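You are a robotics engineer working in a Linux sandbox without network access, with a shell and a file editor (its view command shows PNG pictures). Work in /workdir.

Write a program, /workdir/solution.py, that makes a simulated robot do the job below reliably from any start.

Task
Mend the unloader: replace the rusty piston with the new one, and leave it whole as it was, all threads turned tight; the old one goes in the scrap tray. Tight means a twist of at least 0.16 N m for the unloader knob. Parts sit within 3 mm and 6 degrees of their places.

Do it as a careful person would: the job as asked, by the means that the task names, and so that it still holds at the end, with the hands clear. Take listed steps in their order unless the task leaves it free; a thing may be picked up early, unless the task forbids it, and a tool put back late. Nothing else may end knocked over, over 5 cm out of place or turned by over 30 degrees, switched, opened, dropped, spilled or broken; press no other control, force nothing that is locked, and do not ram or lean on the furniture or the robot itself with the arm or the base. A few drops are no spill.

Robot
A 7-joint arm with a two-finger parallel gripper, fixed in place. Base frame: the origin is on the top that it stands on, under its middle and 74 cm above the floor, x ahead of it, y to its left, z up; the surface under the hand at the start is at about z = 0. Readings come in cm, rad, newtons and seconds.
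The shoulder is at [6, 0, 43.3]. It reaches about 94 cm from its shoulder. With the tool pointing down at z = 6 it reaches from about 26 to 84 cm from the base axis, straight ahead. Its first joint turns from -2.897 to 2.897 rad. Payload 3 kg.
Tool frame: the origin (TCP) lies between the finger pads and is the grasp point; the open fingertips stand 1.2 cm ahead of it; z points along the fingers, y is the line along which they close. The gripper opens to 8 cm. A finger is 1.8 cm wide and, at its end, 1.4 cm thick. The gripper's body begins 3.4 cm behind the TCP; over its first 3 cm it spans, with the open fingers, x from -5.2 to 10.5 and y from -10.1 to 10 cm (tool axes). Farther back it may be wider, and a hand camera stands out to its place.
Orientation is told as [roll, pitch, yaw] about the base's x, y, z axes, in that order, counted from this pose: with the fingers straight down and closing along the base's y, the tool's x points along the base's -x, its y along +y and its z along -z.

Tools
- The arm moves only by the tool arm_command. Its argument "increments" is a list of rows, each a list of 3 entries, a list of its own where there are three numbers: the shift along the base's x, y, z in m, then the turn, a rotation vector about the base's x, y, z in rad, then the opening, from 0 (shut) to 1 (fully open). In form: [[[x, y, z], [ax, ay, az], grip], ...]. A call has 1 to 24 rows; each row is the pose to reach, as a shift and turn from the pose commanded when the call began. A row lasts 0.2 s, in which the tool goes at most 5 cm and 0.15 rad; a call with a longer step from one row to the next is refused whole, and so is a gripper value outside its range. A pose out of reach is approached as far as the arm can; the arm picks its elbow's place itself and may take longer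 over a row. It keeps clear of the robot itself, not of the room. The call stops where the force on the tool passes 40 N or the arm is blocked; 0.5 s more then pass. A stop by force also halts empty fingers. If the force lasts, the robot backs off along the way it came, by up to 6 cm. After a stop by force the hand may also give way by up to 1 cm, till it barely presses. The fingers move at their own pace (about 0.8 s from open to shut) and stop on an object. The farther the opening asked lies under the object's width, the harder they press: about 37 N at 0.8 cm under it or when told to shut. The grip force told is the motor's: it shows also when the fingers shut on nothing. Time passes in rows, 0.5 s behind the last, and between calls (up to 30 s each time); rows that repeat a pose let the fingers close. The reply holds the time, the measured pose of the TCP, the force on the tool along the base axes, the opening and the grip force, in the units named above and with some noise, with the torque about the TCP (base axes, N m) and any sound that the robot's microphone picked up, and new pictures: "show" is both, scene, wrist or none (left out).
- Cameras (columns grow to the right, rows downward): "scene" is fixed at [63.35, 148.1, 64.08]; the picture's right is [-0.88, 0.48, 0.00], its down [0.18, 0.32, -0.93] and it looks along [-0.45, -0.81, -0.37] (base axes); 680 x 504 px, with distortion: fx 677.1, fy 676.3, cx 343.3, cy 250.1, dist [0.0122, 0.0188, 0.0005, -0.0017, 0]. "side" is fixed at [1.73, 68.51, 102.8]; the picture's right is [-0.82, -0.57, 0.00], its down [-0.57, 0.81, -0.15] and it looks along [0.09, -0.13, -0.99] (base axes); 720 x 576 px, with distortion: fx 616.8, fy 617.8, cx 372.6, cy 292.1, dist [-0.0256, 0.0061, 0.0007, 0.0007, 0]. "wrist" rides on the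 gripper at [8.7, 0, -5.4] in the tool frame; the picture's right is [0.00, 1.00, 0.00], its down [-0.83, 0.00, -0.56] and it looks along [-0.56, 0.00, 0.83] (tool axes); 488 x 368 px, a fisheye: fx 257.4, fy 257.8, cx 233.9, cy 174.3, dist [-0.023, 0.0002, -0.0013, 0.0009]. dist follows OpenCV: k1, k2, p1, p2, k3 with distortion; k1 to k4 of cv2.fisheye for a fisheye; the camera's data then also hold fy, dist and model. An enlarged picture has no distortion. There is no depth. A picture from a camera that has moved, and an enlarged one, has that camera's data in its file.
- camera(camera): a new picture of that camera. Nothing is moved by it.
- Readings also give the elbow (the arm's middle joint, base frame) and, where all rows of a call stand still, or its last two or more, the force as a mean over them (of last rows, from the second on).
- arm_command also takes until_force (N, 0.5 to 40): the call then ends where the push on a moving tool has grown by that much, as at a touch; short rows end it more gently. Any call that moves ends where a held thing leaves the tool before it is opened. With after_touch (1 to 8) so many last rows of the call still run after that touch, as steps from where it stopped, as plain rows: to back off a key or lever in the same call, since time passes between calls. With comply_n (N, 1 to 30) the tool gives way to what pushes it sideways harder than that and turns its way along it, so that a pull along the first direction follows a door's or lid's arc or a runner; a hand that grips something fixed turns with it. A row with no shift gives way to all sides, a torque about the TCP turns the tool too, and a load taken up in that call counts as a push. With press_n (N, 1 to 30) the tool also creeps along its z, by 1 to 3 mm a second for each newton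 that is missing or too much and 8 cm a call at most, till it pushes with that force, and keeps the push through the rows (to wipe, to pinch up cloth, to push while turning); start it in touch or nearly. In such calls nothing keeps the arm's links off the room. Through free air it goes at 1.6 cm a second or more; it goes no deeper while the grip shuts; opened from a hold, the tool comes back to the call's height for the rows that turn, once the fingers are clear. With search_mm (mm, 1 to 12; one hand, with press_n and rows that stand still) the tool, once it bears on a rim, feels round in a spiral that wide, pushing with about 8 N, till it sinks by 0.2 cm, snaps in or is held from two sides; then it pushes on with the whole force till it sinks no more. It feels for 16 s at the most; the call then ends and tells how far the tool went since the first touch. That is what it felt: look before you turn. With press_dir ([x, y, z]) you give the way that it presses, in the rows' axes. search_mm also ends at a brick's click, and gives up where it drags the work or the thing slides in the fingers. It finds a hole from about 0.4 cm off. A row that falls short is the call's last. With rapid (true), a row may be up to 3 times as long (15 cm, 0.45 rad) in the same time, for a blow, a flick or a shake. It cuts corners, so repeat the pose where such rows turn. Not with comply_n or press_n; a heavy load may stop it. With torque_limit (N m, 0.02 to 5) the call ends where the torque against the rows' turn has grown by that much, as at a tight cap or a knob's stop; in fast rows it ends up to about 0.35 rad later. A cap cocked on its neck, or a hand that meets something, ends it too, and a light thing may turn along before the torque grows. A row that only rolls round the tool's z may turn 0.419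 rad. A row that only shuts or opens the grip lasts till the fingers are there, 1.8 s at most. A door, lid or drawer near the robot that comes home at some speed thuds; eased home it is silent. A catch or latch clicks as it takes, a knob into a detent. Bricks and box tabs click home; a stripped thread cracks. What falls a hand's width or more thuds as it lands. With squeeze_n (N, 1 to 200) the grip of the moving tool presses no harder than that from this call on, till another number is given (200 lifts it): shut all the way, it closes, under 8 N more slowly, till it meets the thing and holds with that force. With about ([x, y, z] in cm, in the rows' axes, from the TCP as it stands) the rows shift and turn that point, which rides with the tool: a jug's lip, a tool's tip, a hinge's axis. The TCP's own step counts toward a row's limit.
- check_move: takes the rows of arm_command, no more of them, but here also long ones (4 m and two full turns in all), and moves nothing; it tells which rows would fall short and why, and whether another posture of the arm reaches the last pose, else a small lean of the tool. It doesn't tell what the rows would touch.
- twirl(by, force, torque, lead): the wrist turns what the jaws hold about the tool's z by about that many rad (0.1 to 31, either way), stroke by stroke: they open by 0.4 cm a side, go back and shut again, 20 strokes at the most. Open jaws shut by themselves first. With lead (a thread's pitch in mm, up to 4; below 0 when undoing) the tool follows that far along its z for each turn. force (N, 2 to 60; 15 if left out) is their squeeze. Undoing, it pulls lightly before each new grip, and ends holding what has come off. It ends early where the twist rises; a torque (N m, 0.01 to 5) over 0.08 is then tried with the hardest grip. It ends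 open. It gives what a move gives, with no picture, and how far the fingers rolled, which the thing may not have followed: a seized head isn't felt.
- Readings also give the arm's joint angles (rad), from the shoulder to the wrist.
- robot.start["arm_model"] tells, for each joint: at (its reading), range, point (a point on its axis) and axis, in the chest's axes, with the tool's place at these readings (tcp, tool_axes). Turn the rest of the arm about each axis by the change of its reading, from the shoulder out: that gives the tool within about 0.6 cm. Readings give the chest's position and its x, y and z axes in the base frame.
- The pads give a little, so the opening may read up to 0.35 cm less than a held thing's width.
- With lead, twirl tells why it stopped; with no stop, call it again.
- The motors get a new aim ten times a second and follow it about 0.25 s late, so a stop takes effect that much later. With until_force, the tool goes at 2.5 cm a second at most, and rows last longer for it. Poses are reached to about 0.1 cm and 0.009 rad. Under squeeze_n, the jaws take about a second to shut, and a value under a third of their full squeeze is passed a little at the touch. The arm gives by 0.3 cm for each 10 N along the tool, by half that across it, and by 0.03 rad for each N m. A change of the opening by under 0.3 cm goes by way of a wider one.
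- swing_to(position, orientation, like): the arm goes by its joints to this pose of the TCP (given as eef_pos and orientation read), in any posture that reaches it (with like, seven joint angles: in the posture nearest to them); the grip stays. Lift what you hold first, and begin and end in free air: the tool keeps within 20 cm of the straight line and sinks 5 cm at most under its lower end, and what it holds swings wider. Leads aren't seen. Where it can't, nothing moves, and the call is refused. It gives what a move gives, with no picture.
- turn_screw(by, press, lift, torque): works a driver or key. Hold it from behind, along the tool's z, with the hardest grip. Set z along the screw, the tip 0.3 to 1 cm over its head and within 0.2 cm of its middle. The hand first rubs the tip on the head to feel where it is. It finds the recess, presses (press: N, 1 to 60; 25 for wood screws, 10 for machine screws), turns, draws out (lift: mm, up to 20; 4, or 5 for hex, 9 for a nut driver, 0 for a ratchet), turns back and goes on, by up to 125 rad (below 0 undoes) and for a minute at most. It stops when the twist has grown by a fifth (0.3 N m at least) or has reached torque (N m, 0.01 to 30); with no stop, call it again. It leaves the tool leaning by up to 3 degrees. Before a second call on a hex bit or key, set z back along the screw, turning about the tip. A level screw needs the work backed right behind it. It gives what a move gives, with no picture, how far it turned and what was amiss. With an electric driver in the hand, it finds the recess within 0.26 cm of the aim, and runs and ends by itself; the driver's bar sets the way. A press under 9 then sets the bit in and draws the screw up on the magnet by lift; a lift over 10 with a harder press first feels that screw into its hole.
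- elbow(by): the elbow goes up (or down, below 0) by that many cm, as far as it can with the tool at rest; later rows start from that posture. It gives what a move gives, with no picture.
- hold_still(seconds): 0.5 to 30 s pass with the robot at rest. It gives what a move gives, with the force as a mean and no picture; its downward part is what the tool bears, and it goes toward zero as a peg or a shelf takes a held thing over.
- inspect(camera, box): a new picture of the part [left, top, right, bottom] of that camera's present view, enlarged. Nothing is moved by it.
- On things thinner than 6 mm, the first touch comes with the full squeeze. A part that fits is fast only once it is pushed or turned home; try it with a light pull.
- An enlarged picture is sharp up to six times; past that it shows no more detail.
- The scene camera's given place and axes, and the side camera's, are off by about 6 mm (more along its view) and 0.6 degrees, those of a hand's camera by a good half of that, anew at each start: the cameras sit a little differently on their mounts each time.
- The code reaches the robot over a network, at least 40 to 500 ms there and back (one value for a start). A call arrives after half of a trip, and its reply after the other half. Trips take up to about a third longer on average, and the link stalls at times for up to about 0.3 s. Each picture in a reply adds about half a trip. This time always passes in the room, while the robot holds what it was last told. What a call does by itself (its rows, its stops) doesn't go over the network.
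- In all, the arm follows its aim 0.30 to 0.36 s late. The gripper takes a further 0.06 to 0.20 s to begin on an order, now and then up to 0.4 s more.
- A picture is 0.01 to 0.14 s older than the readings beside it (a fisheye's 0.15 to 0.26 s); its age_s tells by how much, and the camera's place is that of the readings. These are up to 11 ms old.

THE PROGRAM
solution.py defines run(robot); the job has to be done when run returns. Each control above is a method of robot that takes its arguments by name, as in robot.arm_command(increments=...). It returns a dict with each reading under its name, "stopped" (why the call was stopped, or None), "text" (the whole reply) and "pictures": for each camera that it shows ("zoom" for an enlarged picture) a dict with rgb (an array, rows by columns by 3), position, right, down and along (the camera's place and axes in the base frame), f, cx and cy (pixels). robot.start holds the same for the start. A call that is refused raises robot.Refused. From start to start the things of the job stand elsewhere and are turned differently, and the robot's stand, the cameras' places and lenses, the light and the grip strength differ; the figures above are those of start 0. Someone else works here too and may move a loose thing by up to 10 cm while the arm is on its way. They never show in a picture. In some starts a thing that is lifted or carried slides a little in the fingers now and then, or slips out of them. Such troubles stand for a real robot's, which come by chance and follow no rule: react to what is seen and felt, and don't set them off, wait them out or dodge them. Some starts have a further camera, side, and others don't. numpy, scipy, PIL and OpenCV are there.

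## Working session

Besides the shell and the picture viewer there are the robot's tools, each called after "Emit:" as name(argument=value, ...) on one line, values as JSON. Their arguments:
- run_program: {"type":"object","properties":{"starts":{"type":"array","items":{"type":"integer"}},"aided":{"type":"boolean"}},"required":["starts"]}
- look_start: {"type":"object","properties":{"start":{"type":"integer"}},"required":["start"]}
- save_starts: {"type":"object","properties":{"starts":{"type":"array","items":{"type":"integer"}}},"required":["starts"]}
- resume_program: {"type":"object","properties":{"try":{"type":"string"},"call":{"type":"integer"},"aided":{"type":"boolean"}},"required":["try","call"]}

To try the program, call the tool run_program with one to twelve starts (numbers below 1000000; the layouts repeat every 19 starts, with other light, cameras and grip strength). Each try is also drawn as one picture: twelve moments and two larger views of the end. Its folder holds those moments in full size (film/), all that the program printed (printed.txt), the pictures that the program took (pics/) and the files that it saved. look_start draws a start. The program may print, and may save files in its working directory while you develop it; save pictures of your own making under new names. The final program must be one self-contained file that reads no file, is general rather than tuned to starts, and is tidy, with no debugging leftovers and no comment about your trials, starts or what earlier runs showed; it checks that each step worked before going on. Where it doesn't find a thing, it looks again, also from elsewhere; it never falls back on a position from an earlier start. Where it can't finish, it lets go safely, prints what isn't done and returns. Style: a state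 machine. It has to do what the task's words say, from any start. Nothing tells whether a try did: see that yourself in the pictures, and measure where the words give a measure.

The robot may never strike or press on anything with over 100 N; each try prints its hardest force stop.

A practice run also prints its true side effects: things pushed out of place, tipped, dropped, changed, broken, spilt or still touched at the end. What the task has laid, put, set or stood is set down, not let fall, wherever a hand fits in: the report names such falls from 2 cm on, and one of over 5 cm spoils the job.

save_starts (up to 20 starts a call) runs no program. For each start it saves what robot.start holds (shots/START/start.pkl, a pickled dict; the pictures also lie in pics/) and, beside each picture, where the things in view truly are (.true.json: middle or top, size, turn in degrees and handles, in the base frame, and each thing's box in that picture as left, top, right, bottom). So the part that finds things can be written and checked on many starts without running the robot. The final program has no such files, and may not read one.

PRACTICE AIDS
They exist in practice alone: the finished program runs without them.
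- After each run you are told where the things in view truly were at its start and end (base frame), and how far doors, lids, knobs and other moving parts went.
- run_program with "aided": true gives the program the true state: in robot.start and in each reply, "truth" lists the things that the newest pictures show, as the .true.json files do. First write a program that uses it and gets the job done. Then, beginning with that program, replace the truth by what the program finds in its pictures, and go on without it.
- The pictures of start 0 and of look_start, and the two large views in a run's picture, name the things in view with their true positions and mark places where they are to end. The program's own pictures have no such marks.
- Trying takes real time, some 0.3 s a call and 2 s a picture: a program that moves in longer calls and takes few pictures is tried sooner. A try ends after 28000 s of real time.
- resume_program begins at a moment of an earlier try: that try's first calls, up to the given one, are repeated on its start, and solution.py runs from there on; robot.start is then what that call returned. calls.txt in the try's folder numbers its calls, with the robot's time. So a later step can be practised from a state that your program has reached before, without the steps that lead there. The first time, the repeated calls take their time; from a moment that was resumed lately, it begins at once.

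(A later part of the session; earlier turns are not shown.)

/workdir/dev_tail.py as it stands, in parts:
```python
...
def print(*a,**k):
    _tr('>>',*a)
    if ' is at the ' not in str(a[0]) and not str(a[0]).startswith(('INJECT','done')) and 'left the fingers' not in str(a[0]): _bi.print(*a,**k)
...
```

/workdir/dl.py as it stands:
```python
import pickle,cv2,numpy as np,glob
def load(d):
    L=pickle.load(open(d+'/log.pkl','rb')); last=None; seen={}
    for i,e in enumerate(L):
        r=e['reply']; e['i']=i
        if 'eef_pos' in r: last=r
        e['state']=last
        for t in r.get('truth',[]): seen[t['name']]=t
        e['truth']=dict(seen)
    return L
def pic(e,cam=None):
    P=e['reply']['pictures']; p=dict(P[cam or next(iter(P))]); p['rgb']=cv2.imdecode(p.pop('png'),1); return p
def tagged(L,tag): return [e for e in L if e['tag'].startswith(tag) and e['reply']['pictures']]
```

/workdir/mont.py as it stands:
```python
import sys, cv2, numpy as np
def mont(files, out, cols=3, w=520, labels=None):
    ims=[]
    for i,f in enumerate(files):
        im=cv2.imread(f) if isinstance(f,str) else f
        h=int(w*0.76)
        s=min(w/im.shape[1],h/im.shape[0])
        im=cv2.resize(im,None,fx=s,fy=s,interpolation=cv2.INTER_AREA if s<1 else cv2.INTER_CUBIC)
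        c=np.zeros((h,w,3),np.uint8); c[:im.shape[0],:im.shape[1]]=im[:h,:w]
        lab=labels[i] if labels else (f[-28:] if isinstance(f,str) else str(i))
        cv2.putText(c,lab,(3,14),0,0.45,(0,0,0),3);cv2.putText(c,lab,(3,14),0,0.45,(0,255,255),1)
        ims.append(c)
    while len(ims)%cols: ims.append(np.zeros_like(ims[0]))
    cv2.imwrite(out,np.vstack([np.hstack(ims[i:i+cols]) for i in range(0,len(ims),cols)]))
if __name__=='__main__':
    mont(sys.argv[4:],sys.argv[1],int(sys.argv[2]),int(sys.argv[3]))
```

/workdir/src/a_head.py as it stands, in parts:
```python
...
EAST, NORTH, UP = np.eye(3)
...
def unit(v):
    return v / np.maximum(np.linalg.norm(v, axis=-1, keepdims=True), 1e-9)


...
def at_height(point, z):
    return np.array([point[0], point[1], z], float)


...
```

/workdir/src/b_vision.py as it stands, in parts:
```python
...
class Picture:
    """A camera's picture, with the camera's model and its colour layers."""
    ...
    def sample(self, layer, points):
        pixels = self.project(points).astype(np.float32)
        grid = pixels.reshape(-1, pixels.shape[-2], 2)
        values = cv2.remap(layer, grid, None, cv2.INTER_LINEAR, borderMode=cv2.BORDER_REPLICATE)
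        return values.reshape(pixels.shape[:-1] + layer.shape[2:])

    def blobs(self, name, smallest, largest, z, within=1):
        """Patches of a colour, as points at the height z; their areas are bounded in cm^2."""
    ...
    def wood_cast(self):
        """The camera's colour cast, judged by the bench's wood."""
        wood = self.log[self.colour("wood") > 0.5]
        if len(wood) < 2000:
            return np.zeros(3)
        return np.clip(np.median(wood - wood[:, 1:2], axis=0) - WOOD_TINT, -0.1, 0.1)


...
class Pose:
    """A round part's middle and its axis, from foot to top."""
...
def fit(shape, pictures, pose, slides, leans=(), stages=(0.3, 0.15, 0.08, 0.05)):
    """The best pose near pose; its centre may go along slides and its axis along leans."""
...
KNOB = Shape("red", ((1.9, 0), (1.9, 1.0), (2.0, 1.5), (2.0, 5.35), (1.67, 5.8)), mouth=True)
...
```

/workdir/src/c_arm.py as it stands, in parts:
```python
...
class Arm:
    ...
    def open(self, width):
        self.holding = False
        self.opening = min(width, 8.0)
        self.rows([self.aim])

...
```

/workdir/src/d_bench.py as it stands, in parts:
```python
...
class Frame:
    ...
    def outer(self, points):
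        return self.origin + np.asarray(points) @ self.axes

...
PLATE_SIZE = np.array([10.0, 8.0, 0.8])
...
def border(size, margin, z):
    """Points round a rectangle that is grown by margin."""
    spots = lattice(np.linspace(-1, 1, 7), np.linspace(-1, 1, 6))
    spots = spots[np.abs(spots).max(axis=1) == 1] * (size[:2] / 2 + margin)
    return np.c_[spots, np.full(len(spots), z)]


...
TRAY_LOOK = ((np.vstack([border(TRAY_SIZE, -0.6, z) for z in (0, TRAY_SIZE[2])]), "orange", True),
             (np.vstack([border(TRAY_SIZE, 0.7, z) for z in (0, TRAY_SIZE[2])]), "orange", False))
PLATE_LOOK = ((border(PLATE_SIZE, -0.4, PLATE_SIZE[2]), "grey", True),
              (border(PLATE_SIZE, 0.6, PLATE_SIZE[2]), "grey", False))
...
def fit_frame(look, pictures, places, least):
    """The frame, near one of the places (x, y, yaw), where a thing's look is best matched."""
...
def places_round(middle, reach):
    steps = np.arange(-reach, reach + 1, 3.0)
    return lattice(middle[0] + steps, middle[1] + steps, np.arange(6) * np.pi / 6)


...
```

```bash
cd /workdir; sed -n 300,580p src/f_job.py; cat dev_tail.py; cat dv.py; cat x2.py
```

```text
        self.tries += 1
        if self.tries > 3:
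            raise Impossible("the knob does not go home")
        if self.tight or proud > THREAD - 0.15:
            self.tight = False
            self.steps = [(knob, "bench"), (self.spring, "unloader"), (knob, "unloader")]
            return self.locate
        return self.tighten

    def finish(self):
        self.travel(hand_at(at_height(self.axis, 24), self.arm.aim[5]))
        print("done: the new piston is in, the knob is tight and the rusty piston is in the tray")

    def recover(self):
        """Backs off upward, then goes on with the part in the hand or looks for it."""
        arm = self.arm
        if self.hold and not arm.holding:
            self.hold.part.last_seen, self.hold = at_height(arm.hand, 0), None
        if not arm.holding:
            arm.rest(2.0)
            arm.open(min(8.0, max(4.0, arm.width + 1.5)))
        self.rise(min(arm.aim[2] + HOVER, 20))
        if arm.holding:
            return self.carry
        return self.locate if self.steps else self.check_knob

    def give_up(self, reason):
        """Sets down what is held, takes the hand away and tells what is left."""
        arm = self.arm
        with suppress(Trouble, Impossible):
            if arm.holding:
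                self.put_on_bench()
        with suppress(Trouble):
            if arm.holding:
                arm.attempt(shifted(arm.aim, -arm.aim[2] * UP), step=0.5, until_force=3)
            arm.open(arm.width + 2)
            self.rise(22)
        left = [f"{part.name} to the {goal}" for part, goal in self.steps] + ["tightening the knob"]
        print(f"stopped, as {reason}; not done: {', '.join(left)}")

    # ---- moving

    def fly(self, point):
        """Goes to a point high above everything on the bench."""
        arm = self.arm
        turn = np.clip(arm.aim[5] - arm.linkage.bearing_of(arm.aim), 0.0, 1.6)
        arm.go(hand_at(at_height(arm.aim, max(point[2], arm.aim[2])), arm.aim[5]))
        arm.go(hand_at(point, arm.linkage.bearing_of(point) + turn), hold=2)

    def travel(self, hand):
        """Goes to a pose by a free way; an elbow that has drifted aside is first set upright."""
        arm = self.arm
        if abs(arm.joints[2]) > 1.3 and apart(arm.aim, hand) > 5:
            aloft = hand_at(at_height(self.axis, 30), arm.linkage.yaws(self.axis)[9], arm.aim[4])
            arm.go(*self.planner.route(aloft, self.hold))
            arm.swing(aloft)
        arm.go(*self.planner.route(arm.linkage.outward(hand), self.hold), hold=2)

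    def rise(self, z):
        """Goes up to a height, gently, and only as far as nothing is in the way."""
        arm = self.arm
        way = between(arm.aim, shifted(arm.aim, max(z - arm.aim[2], 1) * UP), 0.5, 1)
        arm.attempt(*map(arm.linkage.outward, way), until_force=15)

    def check_width(self, width):
        if abs(self.arm.width - width) > 0.5:
            raise Trouble(f"the fingers closed to {self.arm.width} cm, not to {width:.1f}")

    def take(self, hold):
        self.hold, hold.part.pose, self.arm.holding = hold, None, True

    def set_down(self, spot, yaw, level, upright):
        """Lowers the held part onto a spot till it touches, and lets go."""
        arm = self.arm
        self.review_hold()
        hold = self.hold
        tilts = (0.0,) if upright else (np.pi / 2, -np.pi / 2)
        pitch = min((hold.pitch_for(tilt, level)[0] for tilt in tilts), key=lambda p: abs(p - arm.aim[4]))
        hand = hold.resting(spot, yaw, pitch)
        arm.go(shifted(hand, 1.5 * UP), step=1.5)
        if arm.attempt(shifted(hand, -1.2 * UP), step=0.4, until_force=3):
            raise Trouble("the part did not touch down")
        pose = hold.pose(arm.hand)
        foot = at_height(pose.centre - hold.part.shape.length / 2 * pose.axis, level)
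        self.let_go(hold.part.standing(foot) if upright else pose)

    def let_go(self, pose):
        arm, hold = self.arm, self.hold
        arm.open(hold.opening)
        hold.part.pose, self.hold = pose, None
        over = arm.linkage.outward(shifted(arm.aim, HOVER * UP))
        arm.go(shifted(arm.aim, 2.5 * UP), over, step=1.5, hold=2)

    # ---- looking

    def knobs_in(self, picture):
        """Poses of what looks like the knob on its unloader, within the arm's reach."""
        height = self.knob.seat - THREAD + KNOB.length / 2
        poses = [fit(KNOB, [picture], Pose(point), [1.5 * EAST, 1.5 * NORTH], stages=(0.6, 0.4))
                 for point in picture.blobs(*self.knob.patch, height)
                 if 25 < apart(point, self.arm.linkage.shoulder) < 80]
        return [pose for pose in poses if pose.score > 0.6]

    def zoom_on(self, part, pose):
        return self.arm.zoom(pose.centre, part.shape.length / 2 + 1.5)

    def review_hold(self):
        """Looks whether the part has slid or turned in the fingers, and takes that into account."""
        hand, hold, shape = self.arm.hand, self.hold, self.hold.part.shape
        pose, side = hold.pose(hand), axes_of(hand)[:, 1]
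        picture = self.zoom_on(hold.part, pose)
        centres = pose.centre + np.arange(-2, 0.7, 0.1)[:, None] * UP
        pose.centre = centres[np.argmax(shape.match(picture, centres, pose.axis + 0 * centres, 0.12))]
        seen = fit(shape, [picture], pose, [0.15 * UP, 0.05 * side, 0.04 * np.cross(side, UP)],
                   [0.08 * np.cross(side, pose.axis)], (0.15, 0.08, 0.05))
        now = Hold.of(hold.part, seen, hand)
        now.centre[1] = hold.centre[1]
        slide, turn = np.linalg.norm([now.centre - hold.centre, now.axis - hold.axis], axis=1)
        if seen.score < SURE or (slide < 0.35 and turn < 0.15):
            return False
        print(f"the {hold.part.name} has slid by {slide:.1f} cm and {turn:.2f} rad in the fingers")
        self.hold = now
        return True

    def is_bare(self, spot):
        """Whether the camera shows nothing but wood round a spot, as far as the load doesn't hide it."""
        picture, hold = self.arm.look(), self.hold
        points = spot + lattice(np.arange(-3, 3.1), np.arange(-3, 3.1), [0])
        load = picture.project(hold.part.shape.skin(hold.pose(self.arm.hand)))
        points = points[picture.project(points)[:, 1] < load[:, 1].min() - 8]
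        return len(points) < 6 or np.sum(picture.sample(picture.colour("wood"), points) < 0.3) < 6

    def see_tray(self):
        return fit_frame(TRAY_LOOK, [self.arm.look()], places_round(self.bench.tray.origin, 15), 0.4)

    def seek_tray(self):
        for hand in self.planner.viewpoints(self.axis, 4, (24, 28, 32)):
            self.travel(hand)
            tray = self.see_tray()
            if tray:
                self.bench.tray = tray
                return
        raise Impossible("the scrap tray is gone")

    def place_of(self, part):
        pose = part.pose
        if apart(pose.centre, self.axis) < 0.5 and pose.tilt < 0.15:
            foot = pose.centre[2] - part.shape.length / 2
            if -0.4 - THREAD * (part is self.knob) < foot - part.seat < 0.4:
                return "unloader"
        if self.bench.in_tray(pose.centre, 0.5) and pose.centre[2] < 3.5:
            return "tray"
        return "bench" if pose.centre[2] < part.shape.length / 2 + 0.3 else "astray"

    def least_score(self, pose):
        """At the unloader and in the tray a part may be half hidden; elsewhere look-alikes lie about."""
        return 0.85 * SURE if apart(pose.centre, self.axis) < 8 or self.bench.in_tray(pose.centre) else CLEAR

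    def confirm(self, part):
        """Looks from near by whether the part stands where it is expected, and measures it there."""
        arm, expected = self.arm, part.pose
        if expected.tilt > 0.15:
            return False
        if apart(arm.aim, expected.centre) > 1.5 or abs(arm.aim[4]) > 0.2 or not (
                HOVER - 1 < arm.aim[2] - expected.centre[2] < HOVER + 4):
            _, hand = self.planner.best_grasp(part, expected, True)
            if hand is None:
                return False
            self.travel(shifted(hand, HOVER * UP))
        picture = self.zoom_on(part, expected)
        if apart(expected.centre, self.axis) < 0.9:
            above = (part.shape.length - part.crown.length) / 2 * UP
            crown = Pose(at_height(self.axis, expected.centre[2]) + above)
            seen = fit(part.crown, [picture], crown, [0.3 * UP, 0.06 * picture.tool[:, 1]])
            seen.centre -= above
        else:
            seen = fit(part.shape, [picture], expected, [0.5 * EAST, 0.5 * NORTH])
        part.pose = seen if seen.score > self.least_score(seen) else None
        return part.pose is not None

    def guesses(self, part, middle, reach):
        """Poses in which a part could rest round a place: on the bench, or on the unloader."""
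        shape = part.shape
        steps = np.arange(-reach, reach + 0.1, 0.5)
        spots = at_height(middle, 0) + lattice(steps, steps, [0])
        ways = np.vstack([UP, -UP, heading(np.arange(12) * np.pi / 6)])
        axes = np.tile(ways, (len(spots), 1))
        spots = np.repeat(spots, len(ways), axis=0)
        centres = spots + (self.bench.level(spots) + shape.half_height(axes))[:, None] * UP
        free = ~self.bench.in_unloader(centres)
        centres, axes = centres[free], axes[free]
        if apart(middle, self.axis) < reach + 4:
            perches = self.axis + lattice([-0.5, 0, 0.5], [-0.5, 0, 0.5],
                                          np.arange(part.seat, part.entry + 0.3, 0.4) + shape.length / 2)
            centres, axes = np.vstack([centres, perches]), np.vstack([axes, np.tile(UP, (len(perches), 1))])
        return centres, axes

    def patches(self, part, picture):
        """Places with the part's colour: first those on what was bare wood, then the others."""
        bench, chosen = self.bench, []
        for within in (bench.bare_in(picture), 1):
            spots = [spot for spot in picture.blobs(*part.patch, part.shape.length / 2, within)
                     if apart(spot, self.axis) < 45 and not bench.under_leaflet(spot, -2)
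                     and not bench.bulky[bench.cell(spot)]
                     and all(apart(spot, other) > 2 for other in chosen)]
            chosen += sorted(spots, key=lambda spot: apart(spot, part.last_seen))[:3]
        return chosen

    def sightings(self, part, dismissed):
        """Poses that the part may have, going by the present view."""
        poses = []
        for spot in self.patches(part, self.arm.look()):
            if all(apart(spot, pose.centre) > 2.5 and pose.score < CLEAR for pose in poses):
                picture = self.arm.zoom(spot, 5.5)
                pose = fit_any(part.shape, [picture], *self.guesses(part, spot, 2.5))
                if all(apart(pose.centre, place) > 1.5 for place in dismissed):
                    poses.append(pose)
        return [pose for pose in poses if pose.score > 0.6 * SURE]

    def examine(self, part, middle, reach):
        """Measures the part's whole pose from several sides; tells whether it is there."""
        pictures = []
        for hand in self.planner.viewpoints(middle, 3, middle[2] + np.array([10, 13, 16, 20, 25])):
            self.travel(hand)
            pictures.append(self.arm.zoom(middle, part.shape.length / 2 + 1.5 + reach))
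        if len(pictures) < 2:
            return False
        pose = fit_any(part.shape, pictures, *self.guesses(part, middle, reach))
        if apart(pose.centre, self.axis) > 1.5 and self.bench.in_unloader(pose.centre):
            return False
        if part is self.spring and pose.axis[2] < 0:
            pose.axis = -pose.axis
        if pose.tilt < 0.1:
            pose.axis = UP
        part.pose = pose if pose.score > self.least_score(pose) else None
        return part.pose is not None

    def verify(self, part, pose, dismissed):
        """Has a close look at a sighting, unless its place has had one."""
        if any(apart(pose.centre, place) < 1.5 for place in dismissed):
            return False
        dismissed.append(pose.centre)
        part.pose = pose
        if not (self.confirm(part) or self.examine(part, pose.centre, 1.5)):
            part.pose = None
        return part.pose is not None

    def search(self, part):
        """Looks for a part from more and more places, till it is found."""
        near = at_height(part.last_seen, 0)
        covered = any(other.pose and other is not part and other.seat >= part.seat
                      and self.place_of(other) == "unloader" for other in self.parts)
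        if apart(near, self.axis) < 3 and not covered:
            part.pose = part.standing(self.axis + part.seat * UP)
            if self.confirm(part):
                return
        for middle in [near] + [near + 14 * heading(turn) for turn in np.arange(4) * np.pi / 2]:
            part.pose, doubtful, dismissed = None, [], []
            for hand in self.planner.viewpoints(middle, 4 if middle is near else 2, (24, 28, 32)):
                self.travel(hand)
                for pose in self.sightings(part, dismissed):
                    if pose.score < CLEAR:
                        doubtful.append(pose)
                    elif self.verify(part, pose, dismissed):
                        return
            doubtful.sort(key=lambda pose: 0.01 * apart(pose.centre, near) - pose.score)
            if any(self.verify(part, pose, dismissed) for pose in doubtful[:5]):
                return
            if middle is near and apart(near, self.axis) < 15 and self.examine(part, self.axis + 4 * UP, 6.5):
                return
        raise Impossible(f"the {part.name} was not found")


def run(robot):
    Job(robot).run()

# ================= dev harness (not part of the final program)
import pickle as _pk, time as _time, traceback as _tb, builtins as _bi
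_T=open('trace.txt','w')
def _tr(*a): _bi.print(*a,file=_T,flush=True)
def print(*a,**k):
    _tr('>>',*a)
    if ' is at the ' not in str(a[0]) and not str(a[0]).startswith(('INJECT','done')) and 'left the fingers' not in str(a[0]): _bi.print(*a,**k)
class _Log:
    def __init__(s,robot):
        s.robot=robot; s.start=robot.start; s.Refused=robot.Refused; s.log=[]; s.tag=''; s.truth={}; s.t=0; s.hook=None; s.add('start',{},robot.start)
    def add(s,name,k,r):
        e={a:b for a,b in r.items() if a not in('pictures',)}
        e['pictures']={c:{**{a:b for a,b in p.items() if a!='rgb'},'png':cv2.imencode('.jpg',p['rgb'],[1,97,cv2.IMWRITE_JPEG_SAMPLING_FACTOR,cv2.IMWRITE_JPEG_SAMPLING_FACTOR_444])[1]} for c,p in (r.get('pictures') or {}).items()}
        for t in r.get('truth',[]): s.truth[t['name']]=t
        s.t=r.get('t',s.t)
        s.log.append(dict(name=name,args=k,tag=s.tag,reply=e))
    def __getattr__(s,name):
        def f(**k):
            if s.hook: k=s.hook(name,k) or k
            r=getattr(s.robot,name)(**k); s.add(name,k,r); return r
        return f
_N={'knob':'unloader knob','spring':'unloader spring'}
def run(robot):
    if 'wrist' not in (robot.start.get('pictures') or {}):
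        _c=robot.camera(camera='wrist'); robot.start['pictures']=_c['pictures']; robot.start['truth']=_c.get('truth',[])
    L=_Log(robot); job=Job(L); np.set_printoptions(precision=2,suppress=True); L.job=job
    def tru(part):
        t=L.truth.get(_N.get(part.name,part.name)); return t and '%s tilt %s yaw %s'%(t['centre'],t['tilt'],t['yaw'])
    def show(p): return p and '%s ax%s s%.2f'%(p.centre,p.axis,p.score)
    def wrapm(name,state):
        f=getattr(job,name)
        def g(*a,**k):
            old=L.tag; L.tag=name+(' '+job.part.name if job.steps else '')
            if state: _tr('[%d t%.0f] %s'%(len(L.log),L.t,L.tag))
            try: r=f(*a,**k)
            finally: L.tag=old
            if name in('confirm','examine'): _tr('     ',len(L.log)-1,name,r,show(a[0].pose),'| true',tru(a[0]) or '')
            if name=='sightings': _tr('     ',len(L.log)-1,'sightings',[show(p) for p in r])
            if name=='is_bare' and not r: _tr('      not bare',a)
            if name=='review_hold':
                t=L.truth.get(_N.get(job.hold.part.name,job.hold.part.name))
                _tr('      hold',job.hold.centre,job.hold.axis,'| true',t and ((t['centre']-job.arm.hand[:3])@axes_of(job.arm.hand),t['tilt']) or '')
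            if name=='survey': _tr('      K',job.axis,job.arm.shift,'%.2f'%job.knob.pose.score,tru(job.knob) or '',[f and round(f.score,2) for f in(job.bench.plate,job.bench.tray,job.bench.leaflet)])
            return r
        g.__name__=name; setattr(job,name,g)
    for n in 'find_unloader survey locate unscrew pick_up lift put_on_bench put_in_tray insert tighten check_knob finish recover'.split(): wrapm(n,True)
    for n in 'confirm examine sightings review_hold search is_bare'.split(): wrapm(n,False)
    try:
        if 'DEV' in globals() and robot.start.get('truth'): DEV(L,job)
        job.run()
    except Exception: print('CRASH',_tb.format_exc(limit=-4))
    finally: _pk.dump(L.log,open('log.pkl','wb'))
import sys,time
from dl import *
from mont import mont
import os
SRC=[f for f in sorted(glob.glob('/workdir/src/*.py'))]
for f in SRC: exec(compile(open(f).read(),f,'exec'))
RUNS=sorted(glob.glob('runs/012*'))+sorted(glob.glob('runs/011*'))
def toolR(e): return Rotation.from_euler('xyz',e['state']['orientation']).as_matrix()@TOOL_DOWN
def P(e,shift=np.zeros(3),cast=np.zeros(3),cam=None):
    d=pic(e,cam); p=Picture(d,toolR(e),shift,cast); p.rgb=d['rgb']; return p
def tr(e,n): return np.array(e['truth'][n]['centre'],float)
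def draw(p,shape,pose,up=1,im=None):
    if im is None: im=cv2.resize(p.rgb[...,::-1].copy(),None,fx=up,fy=up,interpolation=cv2.INTER_CUBIC)
    pts,ac,c,pl=shape.edges(pose.centre[None],pose.axis[None],p.eye,0.03)
    for u,a,b in zip(p.project(pts[0]),c[0,:,0],pl[0,:,0]):
        if a>0.05 or b>0.04: cv2.circle(im,tuple((((u+.5)*up-.5)*16).astype(int)),20,(255,255,0) if a>0.05 else (255,0,255),-1,16,4)
    return im
import re
def runcal(d):
    L=load(d); cast=Picture(pic(L[0],'wrist')).wood_cast()
    f=d+'/trace.txt' if os.path.exists(d+'/trace.txt') else d+'/printed.txt'
    m=re.search(r'K \[(.*?)\] \[(.*?)\]',open(f).read())
    return L,cast,np.array(m.group(2).split(),float),np.array(m.group(1).split(),float)
np.set_printoptions(precision=2,suppress=True,linewidth=200)
class Fake: 
    Refused=KeyError
def mkjob(d):
    L,cast,shift,axis=runcal(d)
    r=Fake(); r.start=dict(L[0]['reply']); r.start['pictures']={c:pic(L[0],c) for c in L[0]['reply']['pictures']}
    job=Job(r); job.arm.cast,job.arm.shift,job.axis=cast,shift,axis
    wide=[P(e,shift,cast) for e in L if e['name']=='camera' and e['tag'].startswith('survey')]
    job.bench=Bench(axis,wide); job.planner=Planner(job.arm,job.bench,job.parts)
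    return job,L
def setstate(job,L,i):
    e=L[i]; job.arm.reply=e['state']; job.arm.aim=np.r_[e['state']['eef_pos'],e['state']['orientation']]
    u=job.arm.linkage.bearing_of(job.arm.aim)-job.arm.joints[6]; job.arm.aim[5]=u+wrap(job.arm.aim[5]-u)
    T={}
    for x in L[:i+1]: T.update(x['truth'])
    for p,n in zip(job.parts,('unloader knob','unloader spring','rusty piston','new piston')):
        if n in T: p.pose=Pose(np.array(T[n]['centre'],float))
DROP_MAX=3
DROP_P={'put_in_tray rusty piston':0.6,'insert new piston':0.6,'insert spring':0.3,'insert knob':0.4}
def DEV(L,job):
    rng=np.random.default_rng(int(L.start['pictures']['wrist']['rgb'].astype(np.int64).sum())%100000)
    st={'n':0}
    def hook(name,k):
        if name!='arm_command' or not job.arm.holding or st['n']>=DROP_MAX: return k
        if L.tag.split(' ')[0] not in('put_on_bench','put_in_tray','insert'): return k
        rows=k['increments']
        if len(k)>1 or len(rows)<7 or np.linalg.norm(rows[-1][0])<0.06 or rng.random()>DROP_P.get(L.tag,0.1): return k
        st['n']+=1; DROP_P[L.tag]=0.15
        j=int(rng.integers(0,min(len(rows)-3,13)))
        rows=[list(r) for r in rows]
        while len(rows)<min(24,j+12): rows.append(list(rows[-1]))
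        for i in range(j,j+3): rows[i]=[rows[i][0],rows[i][1],min(1,(job.arm.width+0.7)/8)]
        print('INJECT',L.tag,'at',job.arm.aim[:3]+100*np.array(rows[j][0]),'row',j,'of',len(k['increments']))
        k['increments']=rows
        return k
    L.hook=hook
```

```bash
cd /workdir; for s in 104 111 113; do ls runs/020_start$s runs/020_start$s/pics | head -40; cat runs/020_start$s/printed.txt; done; cat dl.py; cat mont.py; cat t23.py
```

```text
runs/020_start104:
calls.txt
film
film.png
pics
printed.txt
solution.py

runs/020_start104/pics:
000_scene.json
000_scene.png
000_side.json
000_side.png
000_wrist.json
000_wrist.png
005_wrist.json
005_wrist.png
008_wrist.json
008_wrist.png
012_wrist.json
012_wrist.png
016_wrist.json
016_wrist.png
019_wrist.json
019_wrist.png
023_wrist.json
023_wrist.png
025_zoom.json
025_zoom.png
028_zoom.json
028_zoom.png
032_zoom.json
032_zoom.png
034_zoom.json
034_zoom.png
038_wrist.json
038_wrist.png
042_wrist.json
042_wrist.png
046_wrist.json
stopped, as the scrap tray or the unloader's plate was not found; not done: new piston to the bench, knob to the bench, spring to the bench, rusty piston to the tray, new piston to the unloader, spring to the unloader, knob to the unloader, tightening the knob
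runs/020_start111:
calls.txt
film
film.png
pics
printed.txt
solution.py

runs/020_start111/pics:
000_scene.json
000_scene.png
000_side.json
000_side.png
000_wrist.json
000_wrist.png
005_wrist.json
005_wrist.png
008_wrist.json
008_wrist.png
012_wrist.json
012_wrist.png
016_wrist.json
016_wrist.png
019_wrist.json
019_wrist.png
023_wrist.json
023_wrist.png
025_zoom.json
025_zoom.png
028_zoom.json
028_zoom.png
032_zoom.json
032_zoom.png
034_zoom.json
034_zoom.png
038_wrist.json
038_wrist.png
042_wrist.json
042_wrist.png
046_wrist.json
stopped, as the scrap tray or the unloader's plate was not found; not done: new piston to the bench, knob to the bench, spring to the bench, rusty piston to the tray, new piston to the unloader, spring to the unloader, knob to the unloader, tightening the knob
runs/020_start113:
calls.txt
film
film.png
pics
printed.txt
solution.py

runs/020_start113/pics:
000_scene.json
000_scene.png
000_side.json
000_side.png
000_wrist.json
000_wrist.png
005_wrist.json
005_wrist.png
008_wrist.json
008_wrist.png
012_wrist.json
012_wrist.png
016_wrist.json
016_wrist.png
020_wrist.json
020_wrist.png
023_wrist.json
023_wrist.png
026_zoom.json
026_zoom.png
028_zoom.json
028_zoom.png
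032_zoom.json
032_zoom.png
035_zoom.json
035_zoom.png
038_wrist.json
038_wrist.png
039_zoom.json
039_zoom.png
040_zoom.json
stopped, as the new piston was not found; not done: new piston to the bench, knob to the bench, spring to the bench, rusty piston to the tray, new piston to the unloader, spring to the unloader, knob to the unloader, tightening the knob
import pickle,cv2,numpy as np,glob
def load(d):
    L=pickle.load(open(d+'/log.pkl','rb')); last=None; seen={}
    for i,e in enumerate(L):
        r=e['reply']; e['i']=i
        if 'eef_pos' in r: last=r
        e['state']=last
        for t in r.get('truth',[]): seen[t['name']]=t
        e['truth']=dict(seen)
    return L
def pic(e,cam=None):
    P=e['reply']['pictures']; p=dict(P[cam or next(iter(P))]); p['rgb']=cv2.imdecode(p.pop('png'),1); return p
def tagged(L,tag): return [e for e in L if e['tag'].startswith(tag) and e['reply']['pictures']]
import sys, cv2, numpy as np
def mont(files, out, cols=3, w=520, labels=None):
    ims=[]
    for i,f in enumerate(files):
        im=cv2.imread(f) if isinstance(f,str) else f
        h=int(w*0.76)
        s=min(w/im.shape[1],h/im.shape[0])
        im=cv2.resize(im,None,fx=s,fy=s,interpolation=cv2.INTER_AREA if s<1 else cv2.INTER_CUBIC)
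        c=np.zeros((h,w,3),np.uint8); c[:im.shape[0],:im.shape[1]]=im[:h,:w]
        lab=labels[i] if labels else (f[-28:] if isinstance(f,str) else str(i))
        cv2.putText(c,lab,(3,14),0,0.45,(0,0,0),3);cv2.putText(c,lab,(3,14),0,0.45,(0,255,255),1)
        ims.append(c)
    while len(ims)%cols: ims.append(np.zeros_like(ims[0]))
    cv2.imwrite(out,np.vstack([np.hstack(ims[i:i+cols]) for i in range(0,len(ims),cols)]))
if __name__=='__main__':
    mont(sys.argv[4:],sys.argv[1],int(sys.argv[2]),int(sys.argv[3]))
from dv import *
L=load(sys.argv[1]); idx=[int(a) for a in sys.argv[2:]]
es=[e for e in L if e['i'] in idx and e['reply']['pictures']]
mont([pic(e)['rgb'][...,::-1].copy() for e in es],'v/m.png',4,400,[str(e['i'])+e['tag'] for e in es])
for e in es: print(e['i'],e['state']['eef_pos'],e['state']['orientation'],{k:(v['centre'],v['tilt']) for k,v in e['truth'].items() if 'spring' in k or 'new' in k})
```

```bash
cd /workdir; python mont.py v/m.png 3 520 runs/020_start104/pics/0{08,12,19}_wrist.png runs/020_start111/pics/0{08,12,19}_wrist.png runs/020_start113/pics/0{08,12,20}_wrist.png; cat runs/020_start104/pics/008_wrist.json; head -50 runs/020_start104/calls.txt | cut -c1-150
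```

```text
{"position": [51.41, 12.85, 35.34], "right": [0.2466, 0.9691, -0.0019], "down": [0.7999, -0.2025, 0.5649], "along": [0.5471, -0.1409, -0.8251], "f": 257.4, "cx": 233.9, "cy": 174.3, "fy": 257.8, "dist": [-0.023, 0.0002, -0.0013, 0.0009], "model": "fisheye", "age_s": 0.183}1 1.6 s arm_command
2 3.1 s arm_command
3 5.7 s arm_command
4 5.7 s camera
5 7.7 s swing_to
6 8.8 s hold_still
7 8.8 s camera
8 11.1 s swing_to
9 12.1 s hold_still
10 12.2 s camera
11 18.9 s swing_to
12 20.0 s hold_still
13 20.1 s camera
14 22.3 s swing_to
15 23.4 s hold_still
16 23.4 s camera
17 26.0 s swing_to
18 27.1 s hold_still
19 27.1 s camera
20 29.9 s arm_command
21 29.9 s inspect
22 33.5 s arm_command
23 33.6 s inspect
24 39.1 s arm_command
25 40.1 s arm_command
26 40.2 s inspect
27 43.7 s arm_command
28 43.8 s inspect
29 48.2 s arm_command
30 51.4 s arm_command
31 51.4 s camera
32 54.9 s arm_command
33 57.2 s arm_command
34 57.3 s camera
35 61.1 s arm_command
36 63.4 s arm_command
37 63.5 s camera
38 67.4 s arm_command
39 68.5 s arm_command
```

View /workdir/v/m.png

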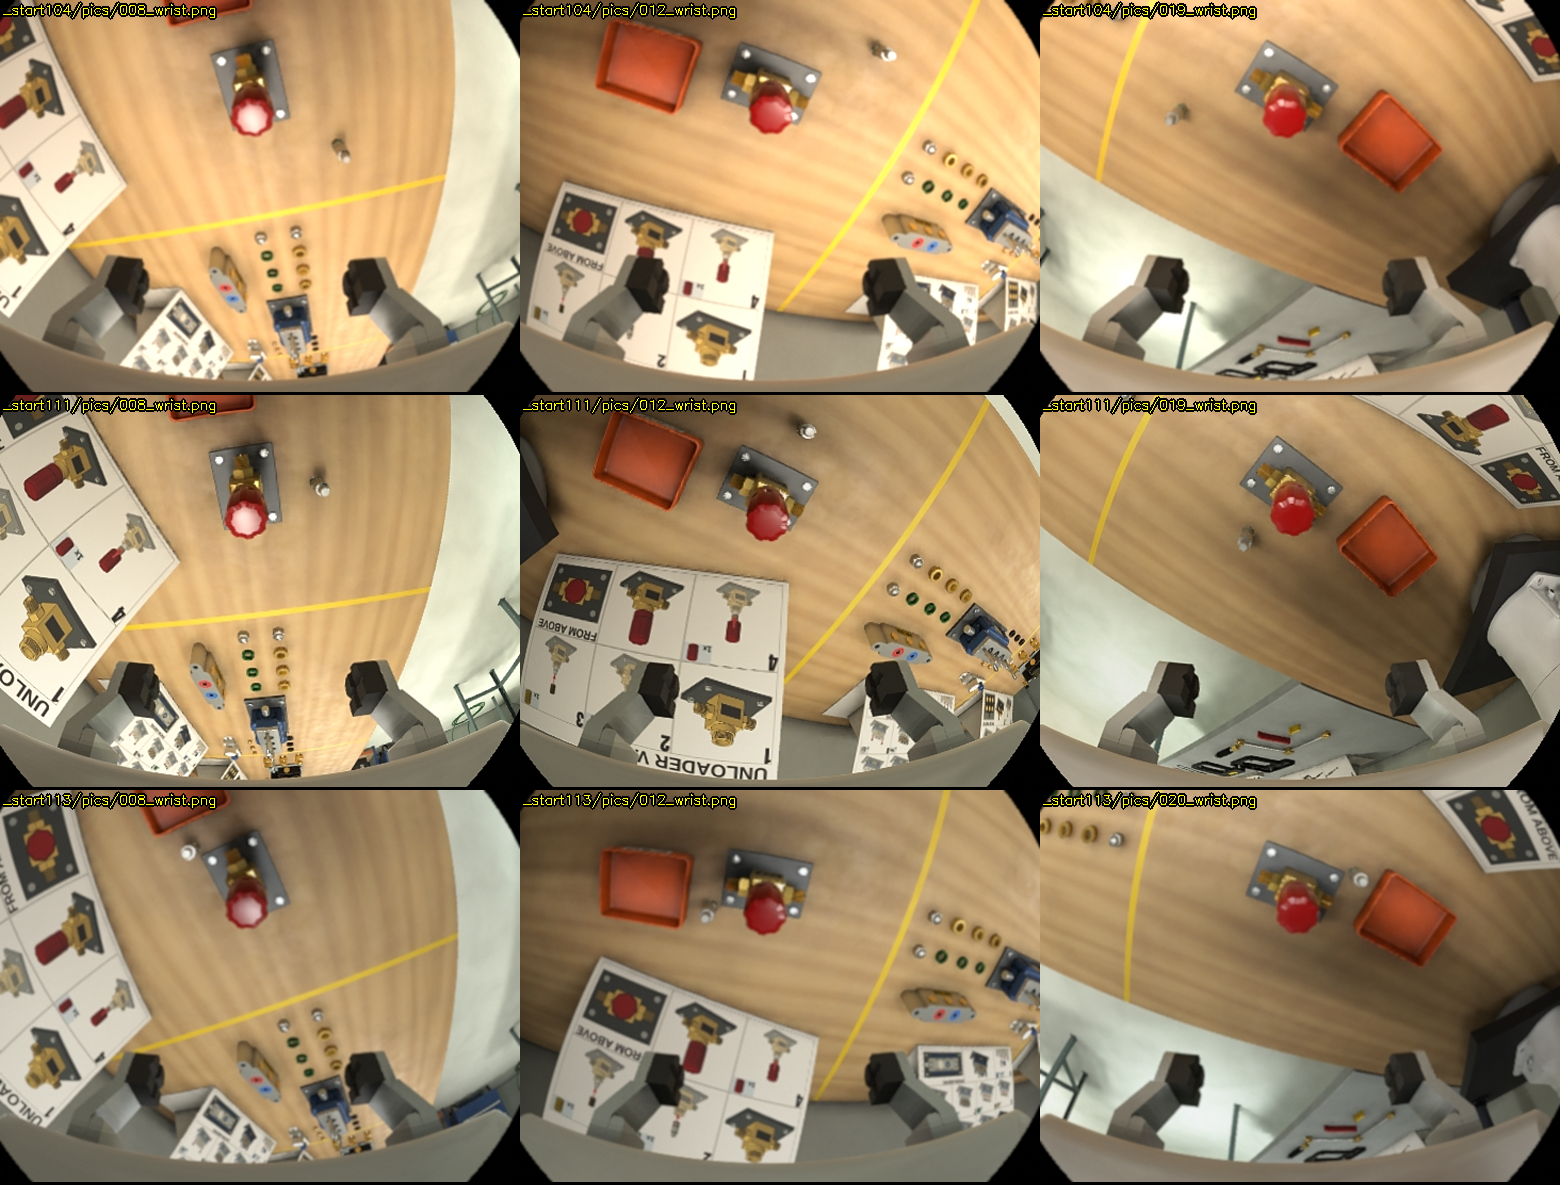

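```bash
cd /workdir; cat > pl.py <<'E'
from dv import *
import json
def rawpic(f):
    d=json.load(open(f[:-4]+'.json')); d={k:(np.array(v) if isinstance(v,list) else v) for k,v in d.items()}
    d['rgb']=cv2.imread(f)[...,::-1].copy(); return d
def toolof(d):
    # camera axes in the tool frame
    C=np.array([[0,1,0],[-0.83,0,-0.56],[-0.56,0,0.83]]); C=unit(C)
    return np.array([d['right'],d['down'],d['along']]).T@C
def RP(f,cast=np.zeros(3),shift=np.zeros(3)):
    d=rawpic(f); p=Picture(d,toolof(d),shift,cast); p.rgb=d['rgb']; return p
E
cat > t35.py <<'E'
from pl import *
for s in (104,111,113,105,106):
    d=f'runs/020_start{s}/pics/'
    cast=Picture(rawpic(d+'000_wrist.png')).wood_cast()
    W=[RP(f,cast) for f in sorted(glob.glob(d+'*_wrist.png'))[2:7]]
    z=9.7
    k=[Pose(pt) for pt in W[0].blobs('deep red',3,45,z)]
    k=max((fit(KNOB,W,p,[EAST,NORTH],stages=(0.6,0.3)) for p in k),key=lambda p:p.score)
    ax=at_height(k.centre,0)
    pl=fit_frame(PLATE_LOOK,W,places_round(ax,0),0.0); tr_=fit_frame(TRAY_LOOK,W,places_round(ax,39),0.0)
    print(s,cast,ax,pl,tr_.score,[p.wood_cast() for p in W])
    if pl:
      for p in W:
        v=p.sample(p.log,pl.outer(PLATE_LOOK[0][0])); o=p.sample(p.log,pl.outer(border(PLATE_SIZE,2.5,0)))
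        f=lambda v:np.median(np.c_[v[:,0]-v[:,1],v[:,2]-v[:,1],v[:,1]],0)
        print('   ',f(v),f(o))
E
python t35.py
```

```text
104 [-0.01  0.    0.  ] [60.05 10.93  0.  ] Frame(origin=array([60.52,  9.39,  0.  ]), yaw=np.float64(1.5829173873641451), score=0.012458037883385753) 0.7332314037253511 [array([ 0.07,  0.  , -0.04]), array([ 0.05,  0.  , -0.04]), array([ 0.08,  0.  , -0.06]), array([ 0.08,  0.  , -0.06]), array([ 0.08,  0.  , -0.05])]
    [ 0.21 -0.13  5.03] [ 0.23 -0.33  5.23]
    [ 0.2  -0.24  5.07] [ 0.23 -0.34  5.27]
    [ 0.24 -0.17  4.86] [ 0.24 -0.36  5.23]
    [ 0.24 -0.28  4.83] [ 0.23 -0.34  5.18]
    [ 0.23 -0.28  4.8 ] [ 0.24 -0.33  5.19]
111 [-0.02  0.    0.01] [ 43.14 -20.44   0.  ] Frame(origin=array([ 42.52, -20.93,   0.  ]), yaw=np.float64(2.25828473376155), score=0.08644689896892878) 0.6802603815249033 [array([ 0.05,  0.  , -0.03]), array([ 0.05,  0.  , -0.04]), array([ 0.06,  0.  , -0.06]), array([ 0.06,  0.  , -0.06]), array([ 0.05,  0.  , -0.05])]
    [ 0.07 -0.08  4.8 ] [ 0.22 -0.34  5.05]
    [ 0.05 -0.08  4.6 ] [ 0.22 -0.34  5.01]
    [ 0.1  -0.1   4.73] [ 0.23 -0.36  4.97]
    [ 0.2  -0.13  4.74] [ 0.22 -0.35  5.01]
    [ 0.19 -0.26  4.66] [ 0.22 -0.33  5.02]
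113 [0.02 0.   0.01] [48.78 43.2   0.  ] Frame(origin=array([48.58, 43.43,  0.  ]), yaw=np.float64(0.7769966144432994), score=0.3758897354685345) 0.6564621648785589 [array([-0.,  0., -0.]), array([ 0.  ,  0.  , -0.02]), array([ 0.01,  0.  , -0.02]), array([ 0.  ,  0.  , -0.02]), array([-0.,  0., -0.])]
    [ 0.11 -0.04  4.66] [ 0.15 -0.29  4.95]
    [ 0.14 -0.22  4.58] [ 0.16 -0.3   4.78]
    [ 0.03 -0.05  4.62] [ 0.16 -0.31  4.96]
    [-0.02 -0.05  4.6 ] [ 0.15 -0.3   4.96]
    [-0.01 -0.04  4.48] [ 0.15 -0.3   5.04]
105 [-0.02  0.    0.02] [ 53.78 -17.     0.  ] Frame(origin=array([ 53.76, -16.99,   0.  ]), yaw=np.float64(2.3490356138872097), score=0.5730301956087316) 0.7372293746931889 [array([ 0.01,  0.  , -0.01]), array([ 0.01,  0.  , -0.02]), array([ 0.02,  0.  , -0.04]), array([ 0.02,  0.  , -0.03]), array([ 0.01,  0.  , -0.02])]
    [-0.02 -0.03  4.6 ] [ 0.17 -0.3   4.8 ]
    [-0.02 -0.03  4.58] [ 0.16 -0.3   4.87]
    [-0.02 -0.04  4.52] [ 0.18 -0.32  4.73]
    [-0.02 -0.04  4.57] [ 0.18 -0.32  4.89]
    [-0.02 -0.04  4.47] [ 0.17 -0.31  4.83]
106 [0.01 0.   0.05] [60.17 21.01  0.  ] Frame(origin=array([60.1 , 20.65,  0.  ]), yaw=np.float64(-0.005712745705610949), score=0.3947949952418131) 0.6866470533835868 [array([ 0.  ,  0.  , -0.01]), array([ 0.  ,  0.  , -0.02]), array([ 0.02,  0.  , -0.03]), array([ 0.01,  0.  , -0.03]), array([ 0.  ,  0.  , -0.01])]
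    [ 0.01 -0.05  4.54] [ 0.16 -0.3   4.81]
    [ 0.01 -0.05  4.54] [ 0.16 -0.3   4.93]
    [ 0.11 -0.07  4.69] [ 0.17 -0.32  4.81]
    [ 0.13 -0.18  4.63] [ 0.17 -0.32  4.89]
    [-0.01 -0.05  4.32] [ 0.17 -0.3   4.89]
```

```bash
cd /workdir; cat > t36.py <<'E'
from pl import *
def est(p):
    c=np.zeros(3)
    l=p.log; r=l[...,0]-l[...,1]; b=l[...,2]-l[...,1]; g=l[...,1]
    m=(abs(r-0.18)<0.2)&(r-b>0.25)&(b>-0.6)&(g>3.8)
    m2=m&(p.rgb.max(-1)<248)
    return np.array([np.median(r[m]),np.median(b[m]),np.median(g[m]),m.mean(),m2.sum()/m.sum(),np.median(r[m2]),np.median(b[m2])])
for s in (104,111,113,105,106):
    d=f'runs/020_start{s}/pics/'
    print(s)
    fs=sorted(glob.glob(d+'*_wrist.png')+glob.glob(d+'*_zoom.png'))
    for f in fs[:12]+fs[12::8]: print('  ',f[-14:],est(RP(f)))
E
python t36.py; python mont.py v/m.png 3 520 runs/020_start{104,111,113,105,106,108}/pics/000_wrist.png
```

```text
104
   /000_wrist.png [ 0.18 -0.34  5.26  0.53  0.61  0.21 -0.32]
   /005_wrist.png [ 0.23 -0.36  5.13  0.63  0.95  0.23 -0.36]
   /008_wrist.png [ 0.23 -0.36  5.2   0.63  0.8   0.23 -0.36]
   /012_wrist.png [ 0.22 -0.37  5.21  0.67  0.65  0.23 -0.36]
   /016_wrist.png [ 0.24 -0.38  5.07  0.58  0.89  0.24 -0.39]
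   /019_wrist.png [ 0.24 -0.38  5.06  0.62  0.96  0.24 -0.39]
   /023_wrist.png [ 0.23 -0.37  5.17  0.66  0.78  0.23 -0.37]
   s/025_zoom.png [ 0.24 -0.38  5.14  0.58  0.99  0.24 -0.38]
   s/028_zoom.png [ 0.25 -0.41  5.06  0.45  0.95  0.26 -0.41]
   s/032_zoom.png [ 0.19 -0.35  5.36  0.61  0.37  0.22 -0.35]
   s/034_zoom.png [ 0.11 -0.36  5.46  0.58  0.14  0.22 -0.35]
   /038_wrist.png [ 0.21 -0.36  5.24  0.6   0.67  0.22 -0.35]
   /042_wrist.png [ 0.23 -0.36  5.14  0.59  0.91  0.23 -0.36]
111
   /000_wrist.png [ 0.15 -0.32  5.11  0.58  0.99  0.15 -0.32]
   /005_wrist.png [ 0.19 -0.36  5.15  0.58  0.87  0.2  -0.36]
   /008_wrist.png [ 0.19 -0.35  5.15  0.49  0.97  0.19 -0.35]
   /012_wrist.png [ 0.2  -0.36  5.05  0.53  1.    0.2  -0.36]
   /016_wrist.png [ 0.2  -0.38  4.89  0.45  1.    0.2  -0.38]
   /019_wrist.png [ 0.2  -0.38  4.93  0.51  1.    0.2  -0.38]
   /023_wrist.png [ 0.2  -0.36  5.02  0.57  1.    0.2  -0.36]
   s/025_zoom.png [ 0.2  -0.37  5.07  0.54  1.    0.2  -0.37]
   s/028_zoom.png [ 0.22 -0.4   4.98  0.48  1.    0.22 -0.4 ]
   s/032_zoom.png [ 0.18 -0.33  5.28  0.59  0.92  0.19 -0.34]
   s/034_zoom.png [ 0.18 -0.34  5.21  0.45  1.    0.18 -0.34]
   /038_wrist.png [ 0.19 -0.36  5.11  0.43  1.    0.19 -0.36]
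   /042_wrist.png [ 0.19 -0.35  5.01  0.51  1.    0.19 -0.35]
113
   /000_wrist.png [ 0.18 -0.31  4.91  0.53  1.    0.18 -0.31]
   /005_wrist.png [ 0.17 -0.31  5.06  0.48  1.    0.17 -0.31]
   /008_wrist.png [ 0.18 -0.32  5.01  0.49  1.    0.18 -0.32]
   /012_wrist.png [ 0.18 -0.33  4.98  0.54  1.    0.18 -0.33]
   /016_wrist.png [ 0.19 -0.33  4.88  0.46  1.    0.19 -0.33]
   /020_wrist.png [ 0.18 -0.33  4.87  0.53  1.    0.18 -0.33]
   /023_wrist.png [ 0.18 -0.31  5.04  0.57  1.    0.18 -0.31]
   s/026_zoom.png [ 0.18 -0.32  5.05  0.57  1.    0.18 -0.32]
   s/028_zoom.png [ 0.19 -0.34  4.83  0.47  1.    0.19 -0.34]
   s/032_zoom.png [ 0.16 -0.29  5.17  0.62  1.    0.16 -0.29]
   s/035_zoom.png [ 0.17 -0.31  5.21  0.55  1.    0.17 -0.31]
   /038_wrist.png [ 0.18 -0.33  4.98  0.56  1.    0.18 -0.33]
   s/039_zoom.png [ 0.18 -0.3   5.17  0.65  1.    0.18 -0.3 ]
   s/050_zoom.png [ 0.16 -0.29  5.24  0.83  1.    0.16 -0.29]
   s/060_zoom.png [ 0.17 -0.3   5.23  0.88  1.    0.17 -0.3 ]
   s/076_zoom.png [ 0.19 -0.3   4.83  0.59  1.    0.19 -0.3 ]
   /097_wrist.png [ 0.18 -0.34  4.92  0.56  1.    0.18 -0.34]
   s/112_zoom.png [ 0.17 -0.32  5.21  0.89  1.    0.17 -0.32]
   s/122_zoom.png [ 0.16 -0.28  5.26  0.88  1.    0.16 -0.28]
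   s/135_zoom.png [ 0.17 -0.29  5.06  0.54  1.    0.17 -0.29]
   s/150_zoom.png [ 0.18 -0.32  5.19  0.86  1.    0.18 -0.32]
   s/161_zoom.png [ 0.17 -0.27  4.94  0.59  1.    0.17 -0.27]
   s/179_zoom.png [ 0.17 -0.31  5.2   0.86  1.    0.17 -0.31]
   s/193_zoom.png [ 0.17 -0.32  5.08  0.89  1.    0.17 -0.32]
   s/203_zoom.png [ 0.15 -0.27  5.26  0.63  1.    0.15 -0.27]
   s/221_zoom.png [ 0.2  -0.33  4.87  0.58  1.    0.2  -0.33]
105
   /000_wrist.png [ 0.14 -0.3   5.01  0.41  1.    0.14 -0.3 ]
   /005_wrist.png [ 0.15 -0.31  5.01  0.49  1.    0.15 -0.31]
   /008_wrist.png [ 0.15 -0.31  4.94  0.49  1.    0.15 -0.31]
   /012_wrist.png [ 0.15 -0.32  4.95  0.54  1.    0.15 -0.32]
   /016_wrist.png [ 0.17 -0.34  4.75  0.46  1.    0.17 -0.34]
   /020_wrist.png [ 0.16 -0.33  4.87  0.51  1.    0.16 -0.33]
   /023_wrist.png [ 0.16 -0.32  4.93  0.56  1.    0.16 -0.32]
   s/026_zoom.png [ 0.15 -0.31  5.09  0.51  1.    0.15 -0.31]
   s/028_zoom.png [ 0.17 -0.35  4.96  0.56  1.    0.17 -0.35]
   s/032_zoom.png [ 0.14 -0.29  5.29  0.53  0.94  0.14 -0.29]
   s/035_zoom.png [ 0.14 -0.28  5.4   0.43  0.42  0.15 -0.27]
   /038_wrist.png [ 0.15 -0.32  4.94  0.53  1.    0.15 -0.32]
   s/039_zoom.png [ 0.14 -0.3   5.16  0.69  1.    0.14 -0.3 ]
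   s/049_zoom.png [ 0.14 -0.31  5.31  0.77  0.98  0.14 -0.31]
   s/060_zoom.png [ 0.13 -0.29  5.31  0.82  1.    0.13 -0.29]
   /174_wrist.png [ 0.16 -0.33  4.86  0.63  1.    0.16 -0.33]
   s/203_zoom.png [ 0.18 -0.37  4.76  0.65  1.    0.18 -0.37]
   s/237_zoom.png [ 0.12 -0.29  5.32  0.51  0.99  0.12 -0.29]
   s/276_zoom.png [ 0.15 -0.3   5.15  0.63  0.74  0.16 -0.3 ]
106
   /000_wrist.png [ 0.17 -0.27  4.99  0.4   1.    0.17 -0.27]
   /005_wrist.png [ 0.17 -0.28  5.01  0.5   1.    0.17 -0.28]
   /008_wrist.png [ 0.17 -0.28  4.89  0.51  1.    0.17 -0.28]
   /012_wrist.png [ 0.17 -0.29  4.98  0.55  1.    0.17 -0.29]
   /016_wrist.png [ 0.18 -0.3   4.81  0.49  1.    0.18 -0.3 ]
   /020_wrist.png [ 0.18 -0.3   4.86  0.52  1.    0.18 -0.3 ]
   /023_wrist.png [ 0.17 -0.29  4.94  0.55  1.    0.17 -0.29]
   s/026_zoom.png [ 0.18 -0.29  5.03  0.58  1.    0.18 -0.29]
   s/028_zoom.png [ 0.19 -0.32  4.9   0.47  1.    0.19 -0.32]
   s/032_zoom.png [ 0.16 -0.26  5.19  0.62  1.    0.16 -0.26]
   s/035_zoom.png [ 0.16 -0.27  5.32  0.59  0.97  0.16 -0.27]
   /038_wrist.png [ 0.17 -0.29  4.92  0.58  1.    0.17 -0.29]
   s/039_zoom.png [ 0.17 -0.29  5.08  0.63  1.    0.17 -0.29]
   s/049_zoom.png [ 0.15 -0.26  5.31  0.73  1.    0.15 -0.26]
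   s/164_zoom.png [ 0.19 -0.32  4.79  0.4   1.    0.19 -0.32]
   s/192_zoom.png [ 0.18 -0.3   4.88  0.85  1.    0.18 -0.3 ]
   s/222_zoom.png [ 0.17 -0.28  4.87  0.72  1.    0.17 -0.28]
   s/256_zoom.png [ 0.19 -0.31  4.91  0.71  1.    0.19 -0.31]
   s/282_zoom.png [ 0.17 -0.27  5.09  0.82  1.    0.17 -0.27]
   /318_wrist.png [ 0.18 -0.31  4.81  0.58  1.    0.18 -0.31]
   s/342_zoom.png [ 0.17 -0.26  4.84  0.37  1.    0.17 -0.26]
```

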